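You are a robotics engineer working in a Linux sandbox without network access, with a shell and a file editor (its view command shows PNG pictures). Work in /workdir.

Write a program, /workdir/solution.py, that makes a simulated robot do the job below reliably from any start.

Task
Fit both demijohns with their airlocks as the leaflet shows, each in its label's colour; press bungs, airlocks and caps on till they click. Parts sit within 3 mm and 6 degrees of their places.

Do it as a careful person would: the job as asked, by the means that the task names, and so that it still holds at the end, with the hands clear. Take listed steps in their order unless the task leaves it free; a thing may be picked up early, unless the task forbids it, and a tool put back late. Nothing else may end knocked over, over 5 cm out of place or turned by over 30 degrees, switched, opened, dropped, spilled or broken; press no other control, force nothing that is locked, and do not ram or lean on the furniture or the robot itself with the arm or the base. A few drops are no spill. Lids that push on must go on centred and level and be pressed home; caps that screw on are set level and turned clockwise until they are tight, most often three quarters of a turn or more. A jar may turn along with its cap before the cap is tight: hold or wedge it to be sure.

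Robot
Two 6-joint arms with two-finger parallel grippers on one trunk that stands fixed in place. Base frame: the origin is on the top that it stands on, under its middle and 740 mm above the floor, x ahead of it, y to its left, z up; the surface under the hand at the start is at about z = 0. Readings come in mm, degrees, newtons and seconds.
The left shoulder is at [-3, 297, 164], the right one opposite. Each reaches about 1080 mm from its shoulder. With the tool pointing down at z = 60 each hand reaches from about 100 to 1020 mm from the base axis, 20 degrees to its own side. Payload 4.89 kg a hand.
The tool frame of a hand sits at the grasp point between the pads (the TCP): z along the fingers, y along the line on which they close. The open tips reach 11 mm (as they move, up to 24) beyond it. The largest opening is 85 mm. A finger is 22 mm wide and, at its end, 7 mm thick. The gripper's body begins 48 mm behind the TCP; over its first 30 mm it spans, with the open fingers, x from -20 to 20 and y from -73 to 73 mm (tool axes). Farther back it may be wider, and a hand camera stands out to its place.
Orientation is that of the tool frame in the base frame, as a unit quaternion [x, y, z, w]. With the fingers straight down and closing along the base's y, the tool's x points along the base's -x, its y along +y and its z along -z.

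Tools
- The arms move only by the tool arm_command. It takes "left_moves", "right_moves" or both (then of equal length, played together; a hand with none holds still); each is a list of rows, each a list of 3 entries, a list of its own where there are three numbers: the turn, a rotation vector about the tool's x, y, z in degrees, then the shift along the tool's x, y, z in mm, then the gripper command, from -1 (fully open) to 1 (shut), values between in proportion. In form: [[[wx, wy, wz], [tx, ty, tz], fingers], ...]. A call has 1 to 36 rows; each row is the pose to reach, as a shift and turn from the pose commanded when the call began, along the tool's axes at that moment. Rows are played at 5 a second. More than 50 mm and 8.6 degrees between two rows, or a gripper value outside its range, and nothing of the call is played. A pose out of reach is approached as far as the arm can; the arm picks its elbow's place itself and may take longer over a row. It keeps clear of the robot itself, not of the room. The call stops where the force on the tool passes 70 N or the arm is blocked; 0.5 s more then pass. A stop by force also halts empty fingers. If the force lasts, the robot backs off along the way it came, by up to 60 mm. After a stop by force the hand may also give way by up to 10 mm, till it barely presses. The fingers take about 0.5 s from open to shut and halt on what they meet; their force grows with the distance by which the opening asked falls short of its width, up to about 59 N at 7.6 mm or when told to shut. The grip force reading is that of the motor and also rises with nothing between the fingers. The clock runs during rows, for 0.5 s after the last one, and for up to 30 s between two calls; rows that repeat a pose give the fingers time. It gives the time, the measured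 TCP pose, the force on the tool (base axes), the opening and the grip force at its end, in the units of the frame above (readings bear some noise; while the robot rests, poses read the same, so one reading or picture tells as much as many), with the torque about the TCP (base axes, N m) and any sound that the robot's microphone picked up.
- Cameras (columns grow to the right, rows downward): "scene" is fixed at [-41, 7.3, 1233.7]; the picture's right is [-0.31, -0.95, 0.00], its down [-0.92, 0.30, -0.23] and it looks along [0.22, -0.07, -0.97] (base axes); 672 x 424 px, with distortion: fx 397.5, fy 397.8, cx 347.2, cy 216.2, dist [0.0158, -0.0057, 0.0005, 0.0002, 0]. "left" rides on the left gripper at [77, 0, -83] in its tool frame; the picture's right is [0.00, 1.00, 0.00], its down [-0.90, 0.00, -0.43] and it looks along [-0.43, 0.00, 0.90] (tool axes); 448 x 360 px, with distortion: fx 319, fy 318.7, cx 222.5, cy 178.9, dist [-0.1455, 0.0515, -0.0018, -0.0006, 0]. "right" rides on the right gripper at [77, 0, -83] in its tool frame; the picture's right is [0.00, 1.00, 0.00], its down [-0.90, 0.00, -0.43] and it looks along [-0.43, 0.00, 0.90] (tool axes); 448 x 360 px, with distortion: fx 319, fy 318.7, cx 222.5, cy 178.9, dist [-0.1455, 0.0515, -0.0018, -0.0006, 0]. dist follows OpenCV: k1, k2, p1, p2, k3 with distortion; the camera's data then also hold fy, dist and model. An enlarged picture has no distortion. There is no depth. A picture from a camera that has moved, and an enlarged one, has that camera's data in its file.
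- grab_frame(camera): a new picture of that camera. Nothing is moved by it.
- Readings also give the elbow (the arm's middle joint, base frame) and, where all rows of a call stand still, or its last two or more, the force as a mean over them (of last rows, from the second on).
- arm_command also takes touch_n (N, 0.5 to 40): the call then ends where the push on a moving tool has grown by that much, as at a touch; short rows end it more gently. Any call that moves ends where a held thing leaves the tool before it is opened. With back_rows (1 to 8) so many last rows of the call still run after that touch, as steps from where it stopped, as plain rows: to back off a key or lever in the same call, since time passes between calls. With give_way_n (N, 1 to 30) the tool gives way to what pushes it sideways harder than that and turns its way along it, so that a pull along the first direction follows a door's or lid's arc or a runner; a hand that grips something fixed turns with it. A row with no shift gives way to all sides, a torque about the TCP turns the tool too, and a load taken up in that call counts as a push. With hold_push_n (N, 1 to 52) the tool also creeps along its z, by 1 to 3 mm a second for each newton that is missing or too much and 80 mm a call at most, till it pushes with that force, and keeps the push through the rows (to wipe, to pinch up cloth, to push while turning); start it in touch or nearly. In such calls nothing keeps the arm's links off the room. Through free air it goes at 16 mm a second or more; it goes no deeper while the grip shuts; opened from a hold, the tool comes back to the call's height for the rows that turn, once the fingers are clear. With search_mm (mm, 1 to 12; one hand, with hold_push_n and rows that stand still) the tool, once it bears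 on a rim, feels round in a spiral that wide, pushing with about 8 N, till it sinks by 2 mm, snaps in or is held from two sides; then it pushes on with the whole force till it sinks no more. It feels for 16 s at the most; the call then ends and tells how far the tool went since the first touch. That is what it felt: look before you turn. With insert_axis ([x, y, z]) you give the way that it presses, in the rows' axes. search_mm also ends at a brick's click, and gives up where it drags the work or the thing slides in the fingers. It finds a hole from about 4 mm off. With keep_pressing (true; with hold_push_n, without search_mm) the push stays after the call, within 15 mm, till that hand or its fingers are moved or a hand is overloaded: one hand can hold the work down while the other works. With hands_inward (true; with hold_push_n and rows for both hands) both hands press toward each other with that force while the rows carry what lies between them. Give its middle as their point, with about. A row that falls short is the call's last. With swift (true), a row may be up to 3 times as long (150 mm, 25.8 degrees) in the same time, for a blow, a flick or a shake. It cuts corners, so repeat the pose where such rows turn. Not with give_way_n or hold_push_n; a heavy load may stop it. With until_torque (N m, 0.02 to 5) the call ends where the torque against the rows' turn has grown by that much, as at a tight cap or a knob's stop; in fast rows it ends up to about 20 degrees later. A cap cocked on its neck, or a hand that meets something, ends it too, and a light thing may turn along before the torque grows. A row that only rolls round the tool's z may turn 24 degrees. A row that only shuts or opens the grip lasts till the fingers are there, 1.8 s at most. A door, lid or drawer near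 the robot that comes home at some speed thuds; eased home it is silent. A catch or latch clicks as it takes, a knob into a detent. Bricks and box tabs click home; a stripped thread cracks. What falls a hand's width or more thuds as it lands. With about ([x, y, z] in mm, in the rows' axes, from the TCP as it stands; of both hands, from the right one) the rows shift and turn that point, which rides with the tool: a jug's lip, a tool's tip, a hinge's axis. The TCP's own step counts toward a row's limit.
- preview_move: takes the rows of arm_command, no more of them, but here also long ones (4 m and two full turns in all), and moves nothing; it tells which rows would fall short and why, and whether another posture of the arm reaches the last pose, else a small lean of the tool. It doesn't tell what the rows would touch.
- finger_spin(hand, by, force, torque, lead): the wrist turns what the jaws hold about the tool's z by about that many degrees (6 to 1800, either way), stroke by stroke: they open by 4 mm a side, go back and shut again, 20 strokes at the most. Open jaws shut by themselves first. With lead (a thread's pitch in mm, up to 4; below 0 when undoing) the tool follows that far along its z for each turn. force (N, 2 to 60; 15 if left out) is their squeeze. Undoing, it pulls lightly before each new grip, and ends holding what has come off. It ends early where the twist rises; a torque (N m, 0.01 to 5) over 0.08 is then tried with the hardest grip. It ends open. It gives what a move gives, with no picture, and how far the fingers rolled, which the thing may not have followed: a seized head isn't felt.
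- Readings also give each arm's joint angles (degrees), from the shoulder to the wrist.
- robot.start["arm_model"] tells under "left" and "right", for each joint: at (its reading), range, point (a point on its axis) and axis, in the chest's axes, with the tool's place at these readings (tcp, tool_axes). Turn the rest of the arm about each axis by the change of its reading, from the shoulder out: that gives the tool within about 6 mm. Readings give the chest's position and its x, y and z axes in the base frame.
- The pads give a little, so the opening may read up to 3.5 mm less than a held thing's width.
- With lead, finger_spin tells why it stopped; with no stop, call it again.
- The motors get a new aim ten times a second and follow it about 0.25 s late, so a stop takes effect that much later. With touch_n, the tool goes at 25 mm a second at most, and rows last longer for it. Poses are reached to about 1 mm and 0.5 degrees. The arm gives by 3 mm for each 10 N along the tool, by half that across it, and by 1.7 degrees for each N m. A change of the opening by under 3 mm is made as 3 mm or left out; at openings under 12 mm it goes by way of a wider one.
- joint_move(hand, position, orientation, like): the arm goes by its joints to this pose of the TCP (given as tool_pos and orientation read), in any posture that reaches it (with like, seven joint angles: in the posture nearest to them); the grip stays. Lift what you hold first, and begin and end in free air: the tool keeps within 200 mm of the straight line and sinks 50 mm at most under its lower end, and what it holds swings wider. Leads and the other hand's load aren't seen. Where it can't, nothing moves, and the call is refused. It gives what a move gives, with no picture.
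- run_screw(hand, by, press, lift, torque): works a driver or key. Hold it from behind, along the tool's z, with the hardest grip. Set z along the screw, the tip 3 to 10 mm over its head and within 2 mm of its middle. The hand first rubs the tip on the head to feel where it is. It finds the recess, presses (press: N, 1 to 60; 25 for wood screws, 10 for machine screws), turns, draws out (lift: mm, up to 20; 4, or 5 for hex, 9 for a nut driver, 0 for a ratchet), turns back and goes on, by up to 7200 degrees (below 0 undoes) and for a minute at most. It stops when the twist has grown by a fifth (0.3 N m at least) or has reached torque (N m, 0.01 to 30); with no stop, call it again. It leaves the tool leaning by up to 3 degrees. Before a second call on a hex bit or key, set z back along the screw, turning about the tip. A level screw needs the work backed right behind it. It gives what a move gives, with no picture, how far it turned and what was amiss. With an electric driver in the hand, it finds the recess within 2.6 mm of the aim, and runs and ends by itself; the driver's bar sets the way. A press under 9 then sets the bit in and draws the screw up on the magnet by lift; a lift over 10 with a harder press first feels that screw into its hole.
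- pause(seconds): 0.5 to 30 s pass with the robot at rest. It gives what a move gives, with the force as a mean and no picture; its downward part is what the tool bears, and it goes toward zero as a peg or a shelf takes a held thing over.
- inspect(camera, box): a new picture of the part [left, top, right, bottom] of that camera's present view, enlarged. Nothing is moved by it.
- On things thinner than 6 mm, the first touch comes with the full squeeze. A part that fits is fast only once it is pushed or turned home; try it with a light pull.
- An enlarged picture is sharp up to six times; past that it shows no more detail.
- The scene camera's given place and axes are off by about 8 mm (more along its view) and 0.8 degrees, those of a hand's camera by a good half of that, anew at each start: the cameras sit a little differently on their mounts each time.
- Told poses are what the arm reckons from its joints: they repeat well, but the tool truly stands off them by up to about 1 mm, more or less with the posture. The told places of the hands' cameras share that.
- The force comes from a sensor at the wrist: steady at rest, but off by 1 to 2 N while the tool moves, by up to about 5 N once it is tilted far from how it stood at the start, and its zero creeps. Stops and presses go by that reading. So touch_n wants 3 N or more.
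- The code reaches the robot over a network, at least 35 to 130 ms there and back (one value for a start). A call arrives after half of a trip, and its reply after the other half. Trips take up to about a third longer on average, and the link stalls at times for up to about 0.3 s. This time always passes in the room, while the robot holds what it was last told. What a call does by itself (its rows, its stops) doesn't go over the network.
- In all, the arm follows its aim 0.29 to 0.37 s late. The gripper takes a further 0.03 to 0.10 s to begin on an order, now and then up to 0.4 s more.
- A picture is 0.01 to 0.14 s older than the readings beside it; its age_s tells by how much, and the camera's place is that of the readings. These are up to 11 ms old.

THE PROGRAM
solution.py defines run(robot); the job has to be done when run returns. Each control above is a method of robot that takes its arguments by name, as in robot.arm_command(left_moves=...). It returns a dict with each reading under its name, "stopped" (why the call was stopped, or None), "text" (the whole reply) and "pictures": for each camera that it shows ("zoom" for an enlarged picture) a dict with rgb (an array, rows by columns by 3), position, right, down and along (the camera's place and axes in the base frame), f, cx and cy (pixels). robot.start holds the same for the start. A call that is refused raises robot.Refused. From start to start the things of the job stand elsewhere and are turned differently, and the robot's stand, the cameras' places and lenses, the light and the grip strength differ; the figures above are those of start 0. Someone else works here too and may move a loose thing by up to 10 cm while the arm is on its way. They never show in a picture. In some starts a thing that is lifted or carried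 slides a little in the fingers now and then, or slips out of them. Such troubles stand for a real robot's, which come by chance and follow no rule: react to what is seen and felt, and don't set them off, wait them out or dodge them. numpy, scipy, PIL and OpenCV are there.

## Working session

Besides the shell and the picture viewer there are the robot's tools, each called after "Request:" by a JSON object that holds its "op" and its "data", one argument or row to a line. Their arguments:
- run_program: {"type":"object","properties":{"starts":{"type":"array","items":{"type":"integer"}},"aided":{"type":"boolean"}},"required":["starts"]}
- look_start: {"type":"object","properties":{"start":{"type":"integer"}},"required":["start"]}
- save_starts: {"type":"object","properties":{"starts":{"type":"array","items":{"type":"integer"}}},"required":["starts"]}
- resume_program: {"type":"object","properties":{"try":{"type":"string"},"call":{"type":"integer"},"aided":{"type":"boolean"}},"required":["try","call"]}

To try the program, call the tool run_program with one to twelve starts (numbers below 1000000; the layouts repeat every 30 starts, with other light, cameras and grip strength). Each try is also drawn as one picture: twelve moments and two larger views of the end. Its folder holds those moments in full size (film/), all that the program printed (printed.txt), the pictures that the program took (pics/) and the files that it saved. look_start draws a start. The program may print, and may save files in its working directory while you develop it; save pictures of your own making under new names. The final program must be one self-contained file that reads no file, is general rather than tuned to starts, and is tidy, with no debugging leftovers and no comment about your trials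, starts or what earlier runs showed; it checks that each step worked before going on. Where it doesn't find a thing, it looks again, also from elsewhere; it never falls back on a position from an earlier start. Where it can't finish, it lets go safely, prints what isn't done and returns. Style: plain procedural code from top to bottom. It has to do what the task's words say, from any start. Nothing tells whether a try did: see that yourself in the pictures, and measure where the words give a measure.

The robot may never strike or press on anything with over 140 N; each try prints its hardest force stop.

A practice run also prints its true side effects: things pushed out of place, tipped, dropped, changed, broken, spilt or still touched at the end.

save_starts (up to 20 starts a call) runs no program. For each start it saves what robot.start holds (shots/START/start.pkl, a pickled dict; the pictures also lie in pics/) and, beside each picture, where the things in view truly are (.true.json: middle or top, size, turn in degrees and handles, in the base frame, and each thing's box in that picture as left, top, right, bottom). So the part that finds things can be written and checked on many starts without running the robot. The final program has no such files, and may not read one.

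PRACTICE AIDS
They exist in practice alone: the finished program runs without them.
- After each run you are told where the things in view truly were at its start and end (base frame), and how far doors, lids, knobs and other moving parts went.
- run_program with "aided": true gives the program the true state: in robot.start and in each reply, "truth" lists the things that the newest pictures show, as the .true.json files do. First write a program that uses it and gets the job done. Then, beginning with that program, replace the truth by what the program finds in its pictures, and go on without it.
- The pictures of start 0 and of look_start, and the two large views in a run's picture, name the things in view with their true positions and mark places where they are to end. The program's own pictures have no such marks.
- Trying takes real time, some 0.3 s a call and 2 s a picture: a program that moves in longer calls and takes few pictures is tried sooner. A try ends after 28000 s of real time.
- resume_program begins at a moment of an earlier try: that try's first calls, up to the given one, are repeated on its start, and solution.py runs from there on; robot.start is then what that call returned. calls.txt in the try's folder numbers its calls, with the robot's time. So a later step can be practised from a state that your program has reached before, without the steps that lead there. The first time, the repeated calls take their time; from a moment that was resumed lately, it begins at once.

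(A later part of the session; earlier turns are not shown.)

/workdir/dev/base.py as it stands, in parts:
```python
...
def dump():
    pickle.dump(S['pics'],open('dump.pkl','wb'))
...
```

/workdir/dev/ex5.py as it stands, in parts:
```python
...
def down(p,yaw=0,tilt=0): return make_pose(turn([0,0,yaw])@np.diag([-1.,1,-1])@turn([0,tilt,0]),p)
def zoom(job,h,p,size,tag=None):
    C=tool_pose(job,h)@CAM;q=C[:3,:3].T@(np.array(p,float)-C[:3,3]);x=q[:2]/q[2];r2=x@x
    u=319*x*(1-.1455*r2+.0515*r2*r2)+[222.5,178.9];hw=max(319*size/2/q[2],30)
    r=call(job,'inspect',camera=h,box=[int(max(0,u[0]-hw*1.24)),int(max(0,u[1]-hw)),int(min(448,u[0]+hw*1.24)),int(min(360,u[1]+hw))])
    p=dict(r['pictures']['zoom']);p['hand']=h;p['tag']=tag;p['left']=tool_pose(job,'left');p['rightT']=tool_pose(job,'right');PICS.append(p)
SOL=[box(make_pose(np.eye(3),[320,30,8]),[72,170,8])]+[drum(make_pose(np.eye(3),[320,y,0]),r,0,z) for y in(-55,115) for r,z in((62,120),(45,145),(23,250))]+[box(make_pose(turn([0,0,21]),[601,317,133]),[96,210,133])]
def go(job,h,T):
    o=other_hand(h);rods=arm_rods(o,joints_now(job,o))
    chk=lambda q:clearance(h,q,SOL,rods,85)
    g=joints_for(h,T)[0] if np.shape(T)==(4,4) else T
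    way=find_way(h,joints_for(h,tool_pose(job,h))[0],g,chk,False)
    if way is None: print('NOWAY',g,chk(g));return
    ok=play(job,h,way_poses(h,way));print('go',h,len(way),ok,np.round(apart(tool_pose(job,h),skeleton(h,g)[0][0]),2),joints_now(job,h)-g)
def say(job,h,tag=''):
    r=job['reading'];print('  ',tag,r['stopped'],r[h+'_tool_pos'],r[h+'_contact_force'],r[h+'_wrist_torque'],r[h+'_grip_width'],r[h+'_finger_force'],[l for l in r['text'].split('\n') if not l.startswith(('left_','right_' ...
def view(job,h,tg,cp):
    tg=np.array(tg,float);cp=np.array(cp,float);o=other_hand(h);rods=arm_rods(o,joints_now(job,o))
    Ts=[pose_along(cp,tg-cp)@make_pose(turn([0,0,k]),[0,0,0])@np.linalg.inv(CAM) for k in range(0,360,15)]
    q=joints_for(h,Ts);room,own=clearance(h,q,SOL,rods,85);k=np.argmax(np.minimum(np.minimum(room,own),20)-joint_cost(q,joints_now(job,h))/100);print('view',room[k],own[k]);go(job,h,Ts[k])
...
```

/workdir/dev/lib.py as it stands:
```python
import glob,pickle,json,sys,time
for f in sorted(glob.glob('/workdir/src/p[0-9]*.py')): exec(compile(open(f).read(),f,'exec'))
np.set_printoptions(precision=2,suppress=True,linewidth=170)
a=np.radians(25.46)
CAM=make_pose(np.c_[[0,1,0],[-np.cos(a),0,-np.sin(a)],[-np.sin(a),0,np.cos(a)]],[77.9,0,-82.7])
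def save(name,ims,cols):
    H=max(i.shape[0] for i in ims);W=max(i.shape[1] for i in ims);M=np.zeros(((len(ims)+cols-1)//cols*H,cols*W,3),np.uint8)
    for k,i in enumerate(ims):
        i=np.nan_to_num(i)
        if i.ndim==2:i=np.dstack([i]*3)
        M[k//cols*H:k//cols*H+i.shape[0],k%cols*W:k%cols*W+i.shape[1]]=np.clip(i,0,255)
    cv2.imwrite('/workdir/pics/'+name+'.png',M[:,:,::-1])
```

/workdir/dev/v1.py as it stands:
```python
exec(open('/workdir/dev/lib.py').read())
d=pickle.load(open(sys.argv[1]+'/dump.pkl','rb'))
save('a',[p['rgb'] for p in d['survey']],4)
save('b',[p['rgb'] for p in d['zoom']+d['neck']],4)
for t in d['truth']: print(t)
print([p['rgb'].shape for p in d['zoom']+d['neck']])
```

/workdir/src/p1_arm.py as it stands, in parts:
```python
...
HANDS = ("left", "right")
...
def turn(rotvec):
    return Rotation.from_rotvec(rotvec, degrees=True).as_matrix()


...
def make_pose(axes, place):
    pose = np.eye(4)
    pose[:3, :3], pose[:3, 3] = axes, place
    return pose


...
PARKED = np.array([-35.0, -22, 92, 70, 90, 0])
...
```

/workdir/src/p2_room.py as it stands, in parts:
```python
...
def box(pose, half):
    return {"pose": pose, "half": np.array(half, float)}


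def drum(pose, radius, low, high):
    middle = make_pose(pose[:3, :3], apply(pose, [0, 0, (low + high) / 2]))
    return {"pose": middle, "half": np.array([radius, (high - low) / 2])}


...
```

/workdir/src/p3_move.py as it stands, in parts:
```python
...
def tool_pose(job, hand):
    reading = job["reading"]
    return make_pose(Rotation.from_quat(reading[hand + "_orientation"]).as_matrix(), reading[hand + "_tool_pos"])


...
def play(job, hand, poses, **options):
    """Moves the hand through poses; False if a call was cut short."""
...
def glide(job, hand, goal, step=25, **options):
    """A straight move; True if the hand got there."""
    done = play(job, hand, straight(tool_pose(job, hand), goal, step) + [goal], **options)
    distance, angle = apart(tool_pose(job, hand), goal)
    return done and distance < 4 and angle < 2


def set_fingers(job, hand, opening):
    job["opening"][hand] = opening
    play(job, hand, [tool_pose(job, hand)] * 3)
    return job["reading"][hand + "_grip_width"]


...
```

View /workdir/pics/a.png

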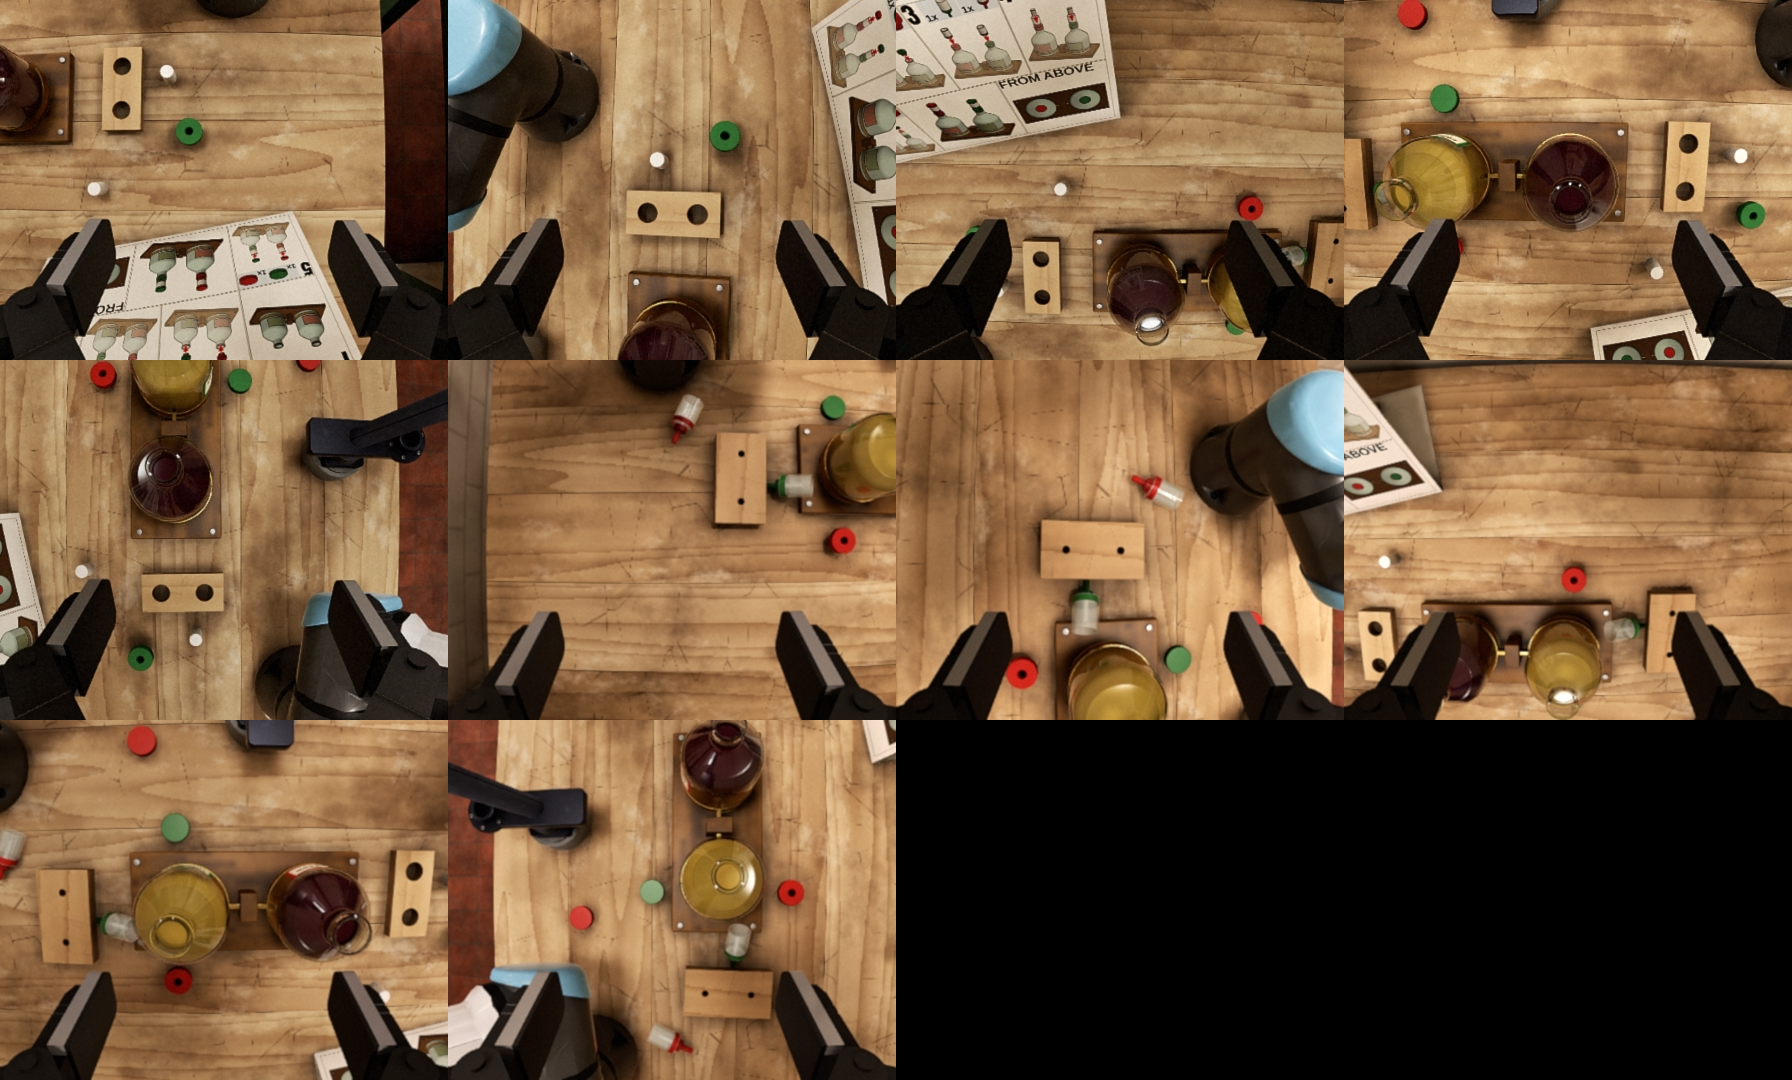

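View /workdir/pics/b.png

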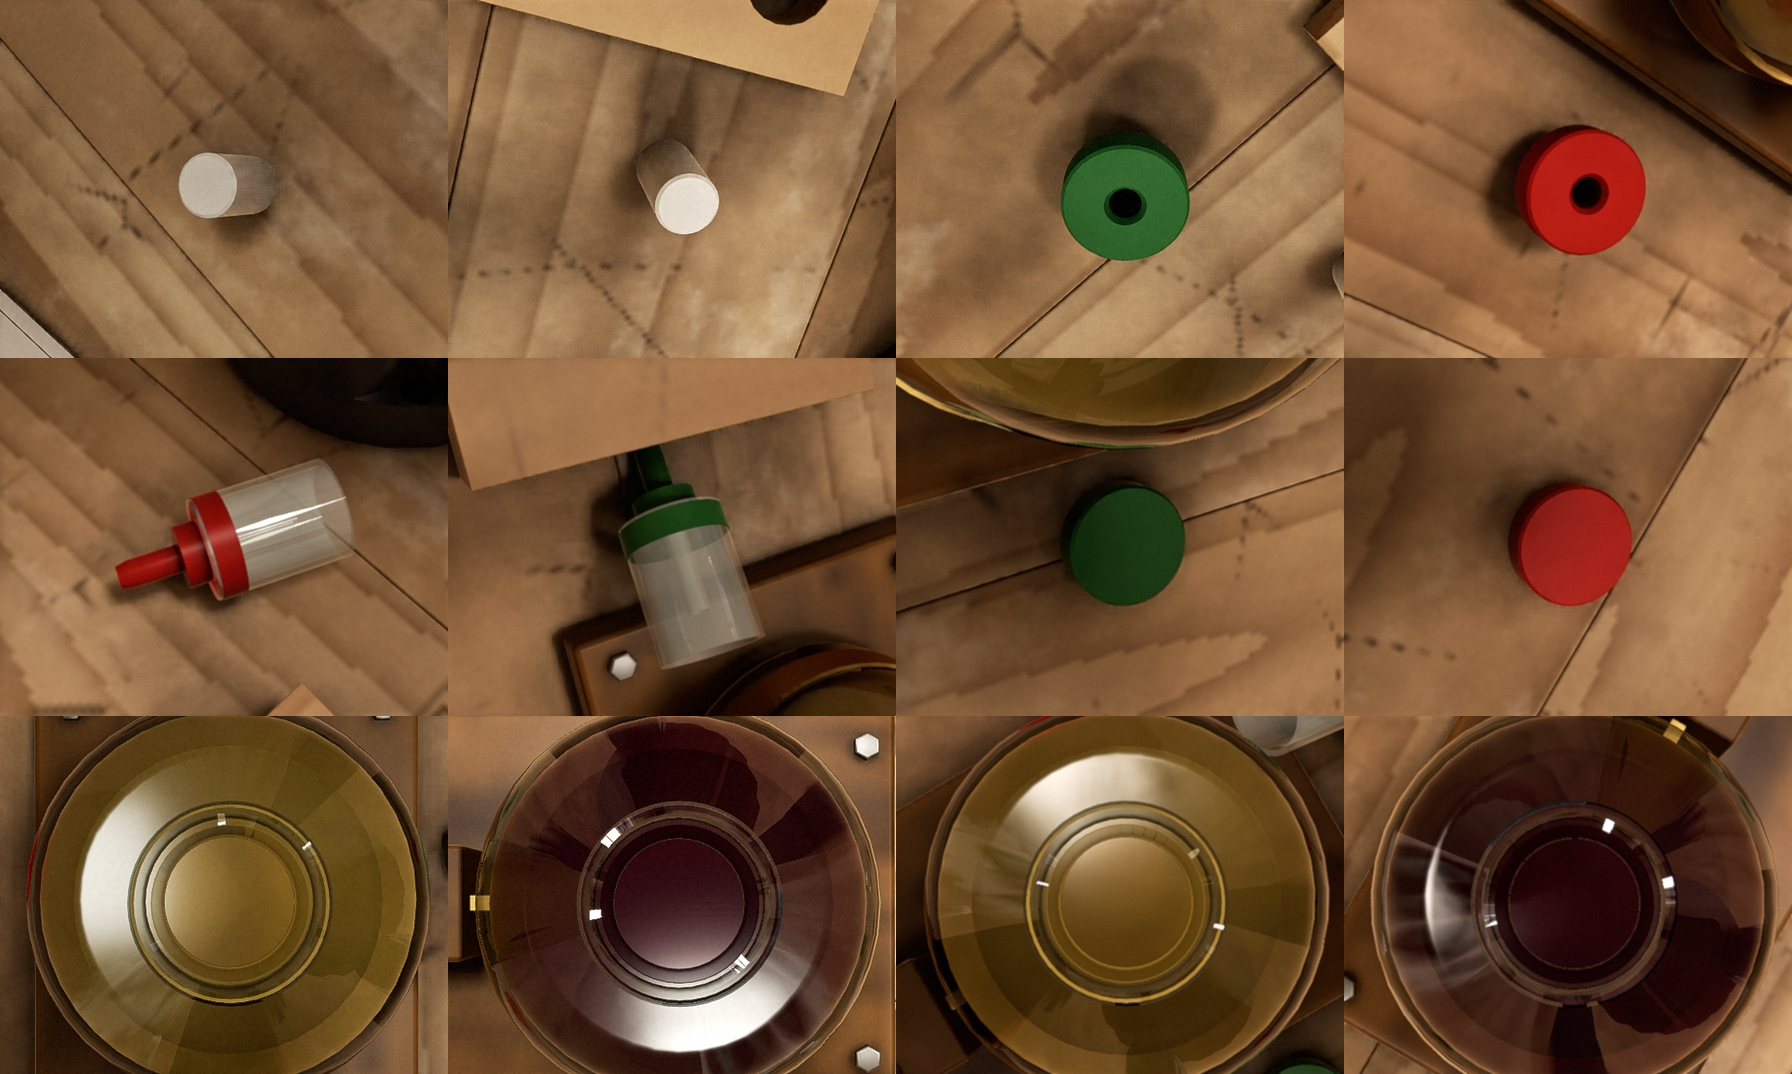

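```bash
cd /workdir; python3 dev/v1.py runs/012_start52; cat dev/ex5b.py; cat runs/010_start3/printed.txt | head -60
```

```text
{'name': 'bubble cup', 'centre': [191.0, -6.0, 18.0], 'size': [21.0, 21.0, 36.0], 'yaw': -34.0, 'tilt': 0, 'foot_top_z': [0.0, 36.0]}
{'name': 'bubble cup', 'centre': [212.0, 373.0, 18.0], 'size': [21.0, 21.0, 36.0], 'yaw': -137.0, 'tilt': 0, 'foot_top_z': [0.0, 36.0]}
{'name': 'red bung', 'centre': [444.0, 135.0, 15.0], 'size': [42.0, 42.0, 30.0], 'yaw': -52.0, 'tilt': 0, 'foot_top_z': [0.0, 30.0]}
{'name': 'red airlock', 'centre': [505.0, -280.0, 18.0], 'size': [36.0, 36.0, 78.0], 'yaw': -53.0, 'tilt': 90, 'foot_top_z': [0.0, 36.0]}
{'name': 'red airlock cap', 'centre': [295.0, -494.0, 6.0], 'size': [42.0, 42.0, 12.0], 'yaw': -67.0, 'tilt': 0, 'foot_top_z': [0.0, 12.0]}
{'name': 'green bung', 'centre': [192.0, 64.0, 15.0], 'size': [42.0, 42.0, 30.0], 'yaw': 39.0, 'tilt': 0, 'foot_top_z': [0.0, 30.0]}
{'name': 'green airlock', 'centre': [442.0, -197.0, 39.0], 'size': [36.0, 36.0, 78.0], 'yaw': -34.0, 'tilt': 0, 'foot_top_z': [0.0, 78.0]}
{'name': 'green airlock cap', 'centre': [223.0, -113.0, 6.0], 'size': [42.0, 42.0, 12.0], 'yaw': -5.0, 'tilt': 0, 'foot_top_z': [0.0, 12.0]}
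{'name': 'airlock leaflet', 'centre': [629.0, 292.0, 133.0], 'size': [420.0, 193.0, 265.0], 'yaw': -84.0, 'tilt': 0, 'foot_top_z': [0.0, 265.0]}
{'name': 'bung block', 'centre': [310.0, 190.0, 10.0], 'size': [64.0, 136.0, 20.0], 'yaw': -90.0, 'tilt': 0, 'foot_top_z': [0.0, 20.0]}
{'name': 'airlock block', 'centre': [310.0, -330.0, 14.0], 'size': [80.0, 144.0, 28.0], 'yaw': -90.0, 'tilt': 0, 'foot_top_z': [0.0, 28.0]}
[(358, 448, 3), (358, 448, 3), (358, 448, 3), (358, 448, 3), (358, 448, 3), (358, 448, 3), (358, 448, 3), (358, 448, 3), (358, 448, 3), (358, 448, 3), (358, 448, 3), (358, 448, 3)]
def body(job):
    L,R=HANDS
    go(job,R,PARKED)
    c=[210,161,15];z=39
    job['opening'][L]=60
    go(job,L,down([c[0],c[1],130],0));glide(job,L,down([c[0],c[1],z],0));set_fingers(job,L,30);say(job,L)
    glide(job,L,down([c[0],c[1],130],0))
    go(job,L,down([320,-55,290],0))
    glide(job,L,down([320,-55,245],0));say(job,L)
    glide(job,L,down([320,-55,200],0),step=3,touch_n=5);say(job,L,'touch')
    for f in (10,20,30,40,50):
        play(job,L,[tool_pose(job,L)]*6,hold_push_n=f);say(job,L,f)
    set_fingers(job,L,60);say(job,L,'open');glide(job,L,down([320,-55,300],0));zoom(job,L,[320,-55,200],70,'seated')
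    print([t for t in job['reading']['truth'] if 'green bung' in t['name']])
    set_fingers(job,L,14)
    glide(job,L,down([320,-55,245],0))
    glide(job,L,down([320,-55,200],0),step=3,touch_n=5);say(job,L,'touch')
    for f in (20,35,50):
        play(job,L,[tool_pose(job,L)]*6,hold_push_n=f);say(job,L,f)
    glide(job,L,down([320,-55,300],0));zoom(job,L,[320,-55,200],70,'seated')
    print([t for t in job['reading']['truth'] if 'green bung' in t['name']])
    go(job,L,PARKED)
    view(job,R,[320,-55,200],[480,-200,215]);zoom(job,R,[320,-55,195],70,'seated')
go right 2 True [0.82 0.4 ] [-0.1 -0.3  0.3  0.3 -0.1 -0.3]
go left 3 True [0.81 0.  ] [-0.03 -0.12 -0.   -0.13  0.    0.07]
    None [209.7, 161.2, 39.2] [-0.7, 1.0, 4.3] [-0.03, 0.04, 0.0] 36.0 26.2 ['clock: 12.4']
go left 3 True [0.63 0.  ] [0.02 0.06 0.01 0.07 0.   0.02]
    None [320.1, -55.1, 245.0] [0.3, -0.1, 0.1] [0.02, 0.03, 0.01] 40.4 44.6 ['clock: 19.5']
   touch stopped in row 11 (left hand): the force on the tool changed by as much as was asked; the commanded pose now lies on the row's line, as far along as the tool got [320.3, -55.2, 222.0] [0.3, 0.1, 1.6] [-0.04, -0.03, 0.02] 41.6 46.0 ['clock: 22.2', "stopped in row 11 (left hand): the force on the tool changed by as much as was asked; the commanded pose now lies on the row's line, as far along as the tool got"]
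   10 None [320.4, -54.9, 221.9] [-0.4, 0.9, 9.8] [-0.01, 0.03, 0.02] 41.6 45.6 ['clock: 24.2']
   20 None [320.5, -55.2, 221.8] [-2.8, 0.4, 21.1] [0.08, 0.08, 0.01] 41.6 46.0 ['clock: 26.1']
   30 None [320.5, -55.1, 221.7] [-4.2, 2.2, 30.1] [0.06, 0.13, 0.02] 41.6 45.6 ['clock: 28.1']
   40 None [320.1, -55.2, 220.0] [-6.0, 7.2, 39.3] [0.22, 0.1, 0.17] 41.6 45.5 ['clock: 30.0', 'heard: snap']
   50 None [321.1, -55.0, 210.1] [-2.1, 6.4, 39.6] [0.23, 0.11, 0.26] 41.2 46.3 ['clock: 31.9']
   open None [321.1, -55.0, 210.0] [0.0, 0.1, 0.8] [-0.02, 0.01, 0.03] 60.0 0.0 ['clock: 34.3']
[{'name': 'green bung', 'centre': [320.0, -55.0, 197.0], 'size': [42.0, 42.0, 30.0], 'yaw': -9.0, 'tilt': 0, 'foot_top_z': [182.0, 212.0]}]
   touch stopped in row 5 (left hand): the force on the tool changed by as much as was asked; the commanded pose now lies on the row's line, as far along as the tool got [320.1, -55.0, 236.7] [0.1, 0.4, 1.6] [-0.06, -0.06, 0.0] 14.0 0.1 ['clock: 40.6', "stopped in row 5 (left hand): the force on the tool changed by as much as was asked; the commanded pose now lies on the row's line, as far along as the tool got"]
   20 None [320.1, -55.2, 236.6] [-2.7, 3.1, 21.7] [0.19, 0.11, 0.01] 14.4 0.9 ['clock: 42.6']
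   35 None [320.1, -55.3, 236.6] [-4.4, 5.3, 35.8] [0.3, 0.17, 0.02] 14.4 2.3 ['clock: 44.6']
   50 None [320.2, -55.5, 236.6] [-5.9, 7.2, 51.7] [0.48, 0.32, 0.04] 15.2 4.1 ['clock: 46.5']
[{'name': 'green bung', 'centre': [320.0, -55.0, 197.0], 'size': [42.0, 42.0, 30.0], 'yaw': -9.0, 'tilt': 0, 'foot_top_z': [182.0, 212.0]}]
go left 2 True [0.46 0.26] [-0.2  0.  -0.1 -0.2 -0.2 -0.2]
view 56.892249949491024 42.70434018216804
go right 2 True [0.15 0.28] [-0.11 -0.04  0.16 -0.09 -0.15 -0.16]
```

```bash
cd /workdir; cat > dev/ex7.py <<'E'
SOL[:]=[box(make_pose(np.eye(3),[320,-70,8]),[72,170,8])]+[drum(make_pose(np.eye(3),[320,y,0]),r,0,z) for y in(-155,15) for r,z in((62,120),(45,145),(23,250))]+[box(make_pose(turn([0,0,6]),[629,292,133]),[96,210,133]),drum(make_pose(np.eye(3),[442,-197,0]),20,0,80)]
def tr(job,name): print('    T',[(t['name'],t['centre'],t['tilt']) for t in job['reading'].get('truth',[]) if name in t['name']])
def body(job):
    L,R=HANDS
    N=[320,-155]
    def side(name): zoom(job,L,N+[240],130,name);tr(job,name)
    def pick(c,z,op,sq):
        job['opening'][R]=op
        go(job,R,down([c[0],c[1],170],0));glide(job,R,down([c[0],c[1],z+30],0));glide(job,R,down([c[0],c[1],z],0));set_fingers(job,R,sq);say(job,R,'grip')
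        glide(job,R,down([c[0],c[1],170],0));go(job,R,down(N+[360],0))
    go(job,L,PARKED)
    pick([192,64],39,60,30)
    view(job,L,N+[240],[320+130,-155+200,300])
    glide(job,R,down(N+[245],0));glide(job,R,down(N+[200],0),step=3,touch_n=5);say(job,R,'touch')
    set_fingers(job,R,60);glide(job,R,down(N+[260],0));side('green bung');set_fingers(job,R,14)
    glide(job,R,down(N+[200],0),step=3,touch_n=5);say(job,R,'touch')
    for f in (20,35,50):
        play(job,R,[tool_pose(job,R)]*6,hold_push_n=f);say(job,R,f)
    glide(job,R,down(N+[330],0));side('green bung')
    pick([442,-197],87,60,30)
    glide(job,R,down(N+[310],0));side('green airlock');glide(job,R,down(N+[250],0),step=3,touch_n=5);say(job,R,'touch');side('green airlock')
    for f in (10,20,30,40):
        play(job,R,[tool_pose(job,R)]*6,hold_push_n=f);say(job,R,f)
    set_fingers(job,R,60);glide(job,R,down(N+[320],0));side('green airlock');set_fingers(job,R,28)
    glide(job,R,down(N+[250],0),step=3,touch_n=5);say(job,R,'touch')
    for f in (20,35,50):
        play(job,R,[tool_pose(job,R)]*6,hold_push_n=f);say(job,R,f)
    glide(job,R,down(N+[360],0));side('green airlock')
    pick([191,-6],55,45,15)
    glide(job,R,down(N+[335],0));side('cup');glide(job,R,down(N+[270],0),step=3,touch_n=4);say(job,R,'touch');side('cup')
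    set_fingers(job,R,28);say(job,R,'open');side('cup')
    glide(job,R,down(N+[360],0));side('cup');zoom(job,R,N+[260],70,'top')
    pick([223,-113],25,60,34)
    glide(job,R,down(N+[310],0));side('green airlock cap');glide(job,R,down(N+[250],0),step=3,touch_n=5);say(job,R,'touch');side('green airlock cap')
    set_fingers(job,R,60);glide(job,R,down(N+[320],0));side('green airlock cap');set_fingers(job,R,20)
    glide(job,R,down(N+[250],0),step=3,touch_n=5);say(job,R,'touch')
    for f in (10,20,35,50):
        play(job,R,[tool_pose(job,R)]*6,hold_push_n=f);say(job,R,f)
    glide(job,R,down(N+[360],0));side('')
E
cd src; cat p1_arm.py p2_room.py p3_move.py ../dev/ex5.py ../dev/ex7.py > ../solution.py
```

```text
(no output)
```

Request:
{"op": "run_program", "data": {
  "starts": [52],
  "aided": true
}}

```text
start 52: the program ran to its end; ended at 148 s after 80 calls; force stops 1, the hardest at 84 N; side effects: none; picture: runs/013_start52/film.png
truly, at the start (base frame, mm): bubble cup middle [191.0, -6.0, 18.0], turned -34.0 degrees; bubble cup middle [212.0, 373.0, 18.0], turned -137.0 degrees; red bung middle [444.0, 135.0, 15.0], turned -52.0 degrees; red airlock middle [505.0, -280.0, 18.0], turned -53.0 degrees; red airlock cap middle [295.0, -494.0, 6.0], turned -67.0 degrees; green bung middle [192.0, 64.0, 15.0], turned 39.0 degrees; green airlock middle [442.0, -197.0, 39.0], turned -34.0 degrees; green airlock cap middle [223.0, -113.0, 6.0], turned -5.0 degrees; airlock leaflet middle [629.0, 292.0, 133.0], turned -84.0 degrees
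truly, at the end (base frame, mm): bubble cup middle [319.0, -159.0, 241.0], turned -34.0 degrees; bubble cup middle [212.0, 373.0, 18.0], turned -137.0 degrees; red bung middle [444.0, 135.0, 15.0], turned -52.0 degrees; red airlock middle [505.0, -280.0, 18.0], turned -53.0 degrees; red airlock cap middle [295.0, -494.0, 6.0], turned -67.0 degrees; green bung middle [320.0, -155.0, 197.0], turned 42.0 degrees; green airlock middle [320.0, -155.0, 229.0], turned -34.0 degrees; green airlock cap middle [223.0, -115.0, 6.0], turned -5.0 degrees; airlock block middle [310.0, -330.0, 14.0], turned -90.0 degrees; bung block middle [310.0, 190.0, 10.0], turned -90.0 degrees
]
   grip stopped in row 3 (right hand): the held thing left the tool; the commanded pose is now the measured one [222.3, -110.9, 35.0] [-0.2, 0.2, 2.4] [-0.02, 0.11, 0.0] 31.4 0.1 ['clock: 120.8', 'stops so far: 1, the hardest at 84 N', 'stopped in row 3 (right hand): the held thing left the tool; the commanded pose is now the measured one']
go right 3 True [0.73 0.11] [-0.19 -0.01 -0.01  0.08 -0.1  -0.19]
    T [('green airlock cap', [223.0, -115.0, 6.0], 0)]
   touch stopped in row 9 (right hand): the force on the tool changed by as much as was asked; the commanded pose now lies on the row's line, as far along as the tool got [320.1, -154.9, 288.7] [1.8, -1.6, -1.4] [0.03, 0.12, 0.0] 34.9 1.6 ['clock: 129.9', 'stops so far: 1, the hardest at 84 N', "stopped in row 9 (right hand): the force on the tool changed by as much as was asked; the commanded pose now lies on the row's line, as far along as the tool got"]
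    T [('green airlock cap', [223.0, -115.0, 6.0], 0)]
    T [('green airlock cap', [223.0, -115.0, 6.0], 0)]
   touch stopped in row 12 (right hand): the force on the tool changed by as much as was asked; the commanded pose now lies on the row's line, as far along as the tool got [320.6, -154.4, 291.8] [1.1, -0.9, 1.4] [0.12, 0.13, -0.02] 20.8 0.0 ['clock: 137.9', 'stops so far: 1, the hardest at 84 N', "stopped in row 12 (right hand): the force on the tool changed by as much as was asked; the commanded pose now lies on the row's line, as far along as the tool got"]
   10 None [320.6, -154.3, 291.7] [-0.5, -1.2, 8.4] [0.06, 0.15, -0.01] 20.8 0.0 ['clock: 139.9', 'stops so far: 1, the hardest at 84 N']
   20 None [320.6, -154.8, 291.7] [-1.5, -1.8, 19.2] [0.07, 0.38, -0.01] 17.9 4.7 ['clock: 142.5', 'stops so far: 1, the hardest at 84 N']
   35 None [320.6, -154.8, 291.6] [-4.2, -3.2, 34.5] [0.02, 0.41, -0.01] 17.9 5.4 ['clock: 144.5', 'stops so far: 1, the hardest at 84 N']
   50 None [320.5, -154.7, 291.5] [-5.7, -4.3, 49.3] [-0.01, 0.57, -0.01] 18.2 6.1 ['clock: 146.5', 'stops so far: 1, the hardest at 84 N']
    T [('bubble cup', [319.0, -159.0, 241.0], 0), ('bubble cup', [212.0, 373.0, 18.0], 0), ('red bung', [444.0, 135.0, 15.0], 0), ('red airlock', [505.0, -280.0, 18.0], 90), ('red airlock cap', [295.0, -494.0, 6.0], 0), ('green bung', [320.0, -155.0, 197.0], 0), ('green airlock', [320.0, -155.0, 229.0], 0), ('green airlock cap', [223.0, -115.0, 6.0], 0), ('airlock block', [310.0, -330.0, 14.0], 0), ('bung block', [310.0, 190.0, 10.0], 0)]
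```

```bash
cd /workdir; sed 's/; the commanded pose[^[]*\[/ [/; s/"stopped in.*//' runs/013_start52/printed.txt | cut -c1-230; cat > dev/v2.py <<'E'
exec(open('/workdir/dev/lib.py').read())
d=pickle.load(open(sys.argv[1]+'/dump.pkl','rb'))
save('a',[p['rgb'] for p in d],4)
E
python3 dev/v2.py runs/013_start52
```

```text
go left 3 True [0.31 0.14] [ 0.1  0.2 -0.2 -0.2  0.   0. ]
go right 3 True [1.19 0.  ] [ 0.05 -0.06  0.03 -0.13  0.    0.05]
   grip None [191.7, 63.8, 39.4] [0.0, -1.3, 3.2] [0.1, 0.06, -0.01] 36.5 30.2 ['clock: 16.1']
go right 3 True [2.3  0.53] [-0.39  0.09  0.09 -0.22 -0.3  -0.19]
view 48.55760814749488 39.31890206100181
go left 2 True [1.2  0.35] [ 0.    0.06 -0.19 -0.34 -0.26 -0.15]
   touch stopped in row 7 (right hand): the force on the tool changed by as much as was asked [320.2, -154.5, 232.1] [0.9, -0.9, -0.1] [0.07, 0.22, 0.0] 41.3 48.5 ['clock: 32.0', 
    T [('green bung', [318.0, -156.0, 203.0], 16)]
   touch stopped in row 10 (right hand): the force on the tool changed by as much as was asked [319.9, -154.9, 237.1] [0.4, -0.4, 0.5] [0.04, 0.02, 0.0] 14.4 0.0 ['clock: 39.5', 
   20 None [320.4, -154.6, 236.9] [-0.2, -0.3, 17.8] [-0.08, 0.15, -0.01] 14.4 0.4 ['clock: 41.5']
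   35 None [319.8, -154.6, 236.1] [-6.5, -3.5, 34.0] [-0.1, 0.25, -0.02] 14.7 1.8 ['clock: 43.5', 'heard: snap']
   50 stopped in row 5 (right hand): the force on the tool passed its limit at 84 N (the readings are from after the stop) [320.0, -154.7, 236.1] [1.6, -0.8, 1.9] [0.1, 0.05, -0.01] 14.1 0.0 ['clock: 45.1', 'stops so far: 1, the h
    T [('green bung', [320.0, -155.0, 197.0], 0)]
go right 3 True [0.54 0.11] [-0.04 -0.03 -0.06  0.02  0.   -0.14]
   grip None [442.6, -196.9, 87.4] [1.2, -0.3, -0.5] [0.04, 0.14, 0.0] 35.2 28.2 ['clock: 55.4', 'stops so far: 1, the hardest at 84 N']
go right 3 True [0.3  0.16] [-0.09  0.09 -0.01 -0.12 -0.1   0.01]
    T [('green airlock', [320.0, -155.0, 262.0], 0), ('green airlock cap', [223.0, -113.0, 6.0], 0)]
   touch stopped in row 13 (right hand): the force on the tool changed by as much as was asked [319.9, -155.4, 278.6] [1.3, -0.1, 1.1] [0.03, 0.11, 0.0] 35.2 29.2 ['clock: 66.2', 'stops so far: 1, the hardest at 84 N', 
    T [('green airlock', [320.0, -155.0, 230.0], 0), ('green airlock cap', [223.0, -113.0, 6.0], 0)]
   10 None [320.6, -155.0, 278.3] [1.4, 0.6, 9.3] [-0.09, 0.23, 0.01] 35.2 28.7 ['clock: 68.3', 'stops so far: 1, the hardest at 84 N']
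   20 None [320.7, -155.0, 278.1] [1.1, 0.3, 19.7] [-0.04, 0.22, 0.0] 35.2 28.4 ['clock: 70.3', 'stops so far: 1, the hardest at 84 N']
   30 None [320.8, -155.2, 274.8] [-0.1, -4.5, 28.8] [-0.01, 0.13, -0.01] 35.2 28.7 ['clock: 72.3', 'heard: snap', 'stops so far: 1, the hardest at 84 N']
   40 None [321.0, -155.0, 257.9] [-0.2, -4.0, 23.8] [-0.09, 0.14, -0.01] 35.2 29.4 ['clock: 74.2', 'stops so far: 1, the hardest at 84 N']
    T [('green airlock', [320.0, -155.0, 229.0], 0), ('green airlock cap', [223.0, -113.0, 6.0], 0)]
   touch stopped in row 9 (right hand): the force on the tool changed by as much as was asked [319.6, -155.1, 291.2] [0.4, -0.2, 0.3] [0.04, 0.02, 0.0] 28.5 0.1 ['clock: 81.9', 'stops so far: 1, the hardest at 84 N', 
   20 None [319.5, -155.5, 291.1] [-2.7, -2.8, 19.1] [0.07, 0.19, -0.01] 26.2 7.1 ['clock: 83.9', 'stops so far: 1, the hardest at 84 N']
   35 None [319.5, -155.4, 291.0] [-5.5, -3.7, 34.5] [0.0, 0.22, -0.01] 26.2 6.5 ['clock: 85.8', 'stops so far: 1, the hardest at 84 N']
   50 None [319.5, -155.3, 290.9] [-7.5, -3.7, 49.6] [-0.13, 0.34, -0.02] 26.9 7.6 ['clock: 87.8', 'stops so far: 1, the hardest at 84 N']
    T [('green airlock', [320.0, -155.0, 229.0], 0), ('green airlock cap', [223.0, -113.0, 6.0], 0)]
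go right 3 True [0.51 0.23] [-0.17 -0.03 -0.04 -0.27 -0.2  -0.17]
   grip None [190.9, -6.4, 55.7] [0.9, -0.7, -0.5] [0.11, 0.14, -0.01] 20.8 28.7 ['clock: 97.5', 'stops so far: 1, the hardest at 84 N']
go right 3 True [1.24 0.49] [ 0.31  0.39 -0.31 -0.22  0.4   0.21]
    T [('bubble cup', [320.0, -154.0, 298.0], 0), ('bubble cup', [212.0, 373.0, 18.0], 0)]
   touch stopped in row 17 (right hand): the force on the tool changed by as much as was asked [319.5, -154.4, 292.0] [-0.1, -0.7, 0.9] [0.09, 0.01, -0.01] 20.8 28.2 ['clock: 108.4', 'stops so far: 1, the hardest at 84 N', 
    T [('bubble cup', [320.0, -154.0, 254.0], 0), ('bubble cup', [212.0, 373.0, 18.0], 0)]
   open None [319.5, -154.4, 292.0] [0.0, -0.4, -0.6] [0.05, 0.0, -0.01] 27.5 0.0 ['clock: 110.1', 'stops so far: 1, the hardest at 84 N']
    T [('bubble cup', [319.0, -159.0, 241.0], 0), ('bubble cup', [212.0, 373.0, 18.0], 0)]
    T [('bubble cup', [319.0, -159.0, 241.0], 0), ('bubble cup', [212.0, 373.0, 18.0], 0)]
go right 3 True [1.   0.11] [-0.06  0.04  0.04  0.19  0.1  -0.06]
   grip stopped in row 3 (right hand): the held thing left the tool [222.3, -110.9, 35.0] [-0.2, 0.2, 2.4] [-0.02, 0.11, 0.0] 31.4 0.1 ['clock: 120.8', 'stops so far: 1, the hardest at 84 N', 'stopped in row 3 (right hand): the he
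go right 3 True [0.73 0.11] [-0.19 -0.01 -0.01  0.08 -0.1  -0.19]
    T [('green airlock cap', [223.0, -115.0, 6.0], 0)]
   touch stopped in row 9 (right hand): the force on the tool changed by as much as was asked [320.1, -154.9, 288.7] [1.8, -1.6, -1.4] [0.03, 0.12, 0.0] 34.9 1.6 ['clock: 129.9', 'stops so far: 1, the hardest at 84 N', 
    T [('green airlock cap', [223.0, -115.0, 6.0], 0)]
    T [('green airlock cap', [223.0, -115.0, 6.0], 0)]
   touch stopped in row 12 (right hand): the force on the tool changed by as much as was asked [320.6, -154.4, 291.8] [1.1, -0.9, 1.4] [0.12, 0.13, -0.02] 20.8 0.0 ['clock: 137.9', 'stops so far: 1, the hardest at 84 N', 
   10 None [320.6, -154.3, 291.7] [-0.5, -1.2, 8.4] [0.06, 0.15, -0.01] 20.8 0.0 ['clock: 139.9', 'stops so far: 1, the hardest at 84 N']
   20 None [320.6, -154.8, 291.7] [-1.5, -1.8, 19.2] [0.07, 0.38, -0.01] 17.9 4.7 ['clock: 142.5', 'stops so far: 1, the hardest at 84 N']
   35 None [320.6, -154.8, 291.6] [-4.2, -3.2, 34.5] [0.02, 0.41, -0.01] 17.9 5.4 ['clock: 144.5', 'stops so far: 1, the hardest at 84 N']
   50 None [320.5, -154.7, 291.5] [-5.7, -4.3, 49.3] [-0.01, 0.57, -0.01] 18.2 6.1 ['clock: 146.5', 'stops so far: 1, the hardest at 84 N']
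    T [('bubble cup', [319.0, -159.0, 241.0], 0), ('bubble cup', [212.0, 373.0, 18.0], 0), ('red bung', [444.0, 135.0, 15.0], 0), ('red airlock', [505.0, -280.0, 18.0], 90), ('red airlock cap', [295.0, -494.0, 6.0], 0), ('green bu
```

View /workdir/pics/a.png

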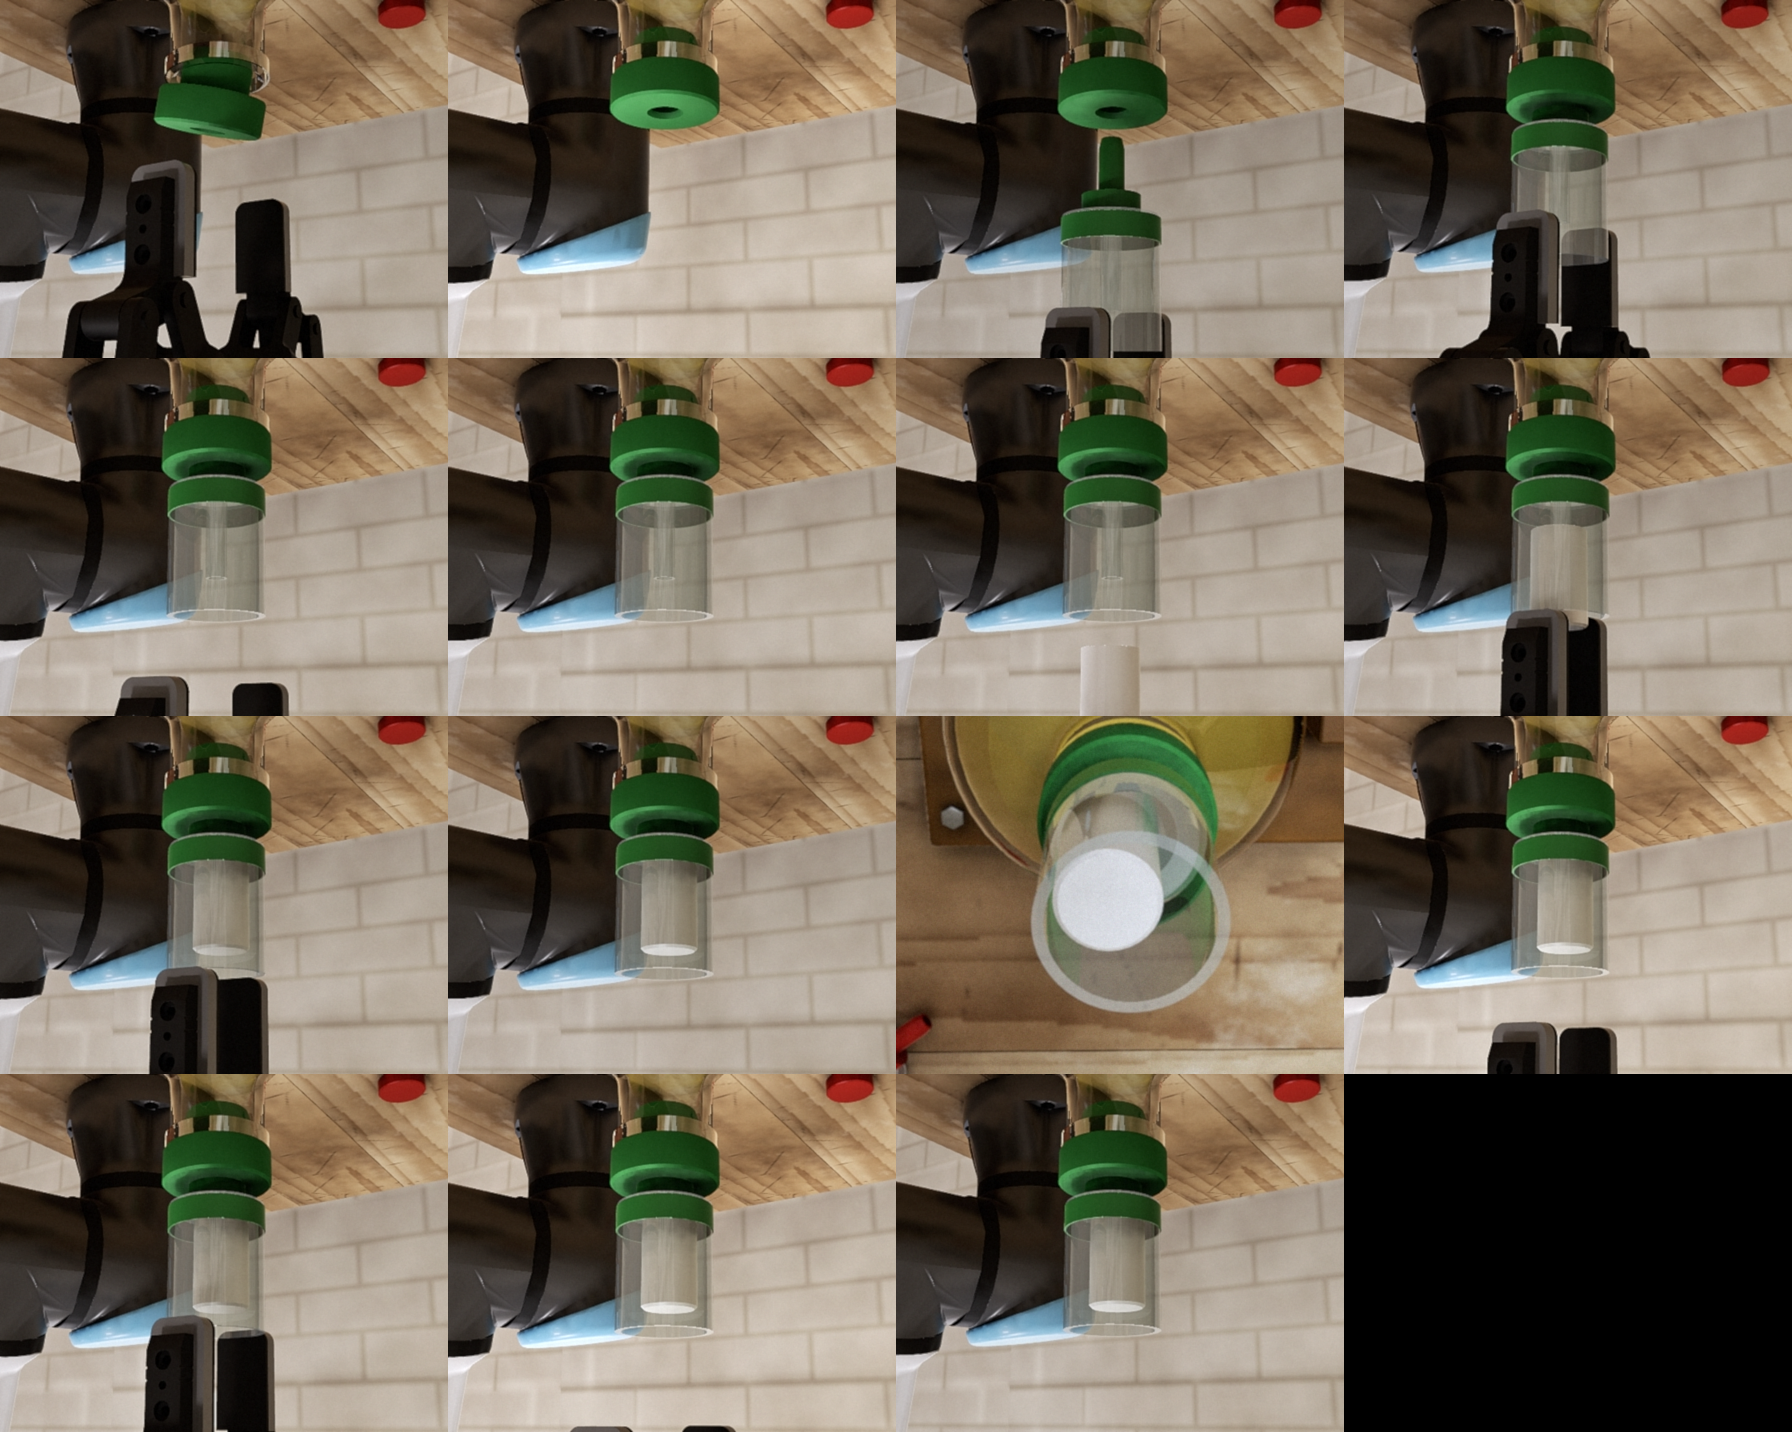

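```bash
cd /workdir; ls runs/013_start52; cut -c1-260 runs/013_start52/calls.txt | sed -n '1,14p;46,70p'
```

```text
calls.txt
dump.pkl
film
film.png
pics
printed.txt
solution.py
1 4.6 s arm_command
2 10.5 s arm_command
3 12.5 s arm_command
4 13.9 s arm_command
5 16.1 s arm_command
6 18.3 s arm_command
7 21.7 s arm_command
8 27.4 s arm_command
9 30.1 s arm_command
10 32.0 s arm_command
11 33.6 s arm_command
12 35.0 s arm_command
13 35.1 s inspect
14 36.9 s arm_command
46 94.4 s arm_command
47 95.8 s arm_command
48 97.5 s arm_command
49 99.5 s arm_command
50 102.9 s arm_command
51 104.3 s arm_command
52 104.4 s inspect
53 108.4 s arm_command
54 108.5 s inspect
55 110.1 s arm_command
56 110.2 s inspect
57 111.8 s arm_command
58 112.0 s inspect
59 112.1 s inspect
60 115.3 s arm_command
61 117.3 s arm_command
62 118.7 s arm_command
63 120.8 s arm_command
64 122.9 s arm_command
65 125.9 s arm_command
66 127.3 s arm_command
67 127.4 s inspect
68 129.9 s arm_command
69 130.1 s inspect
70 131.7 s arm_command
```

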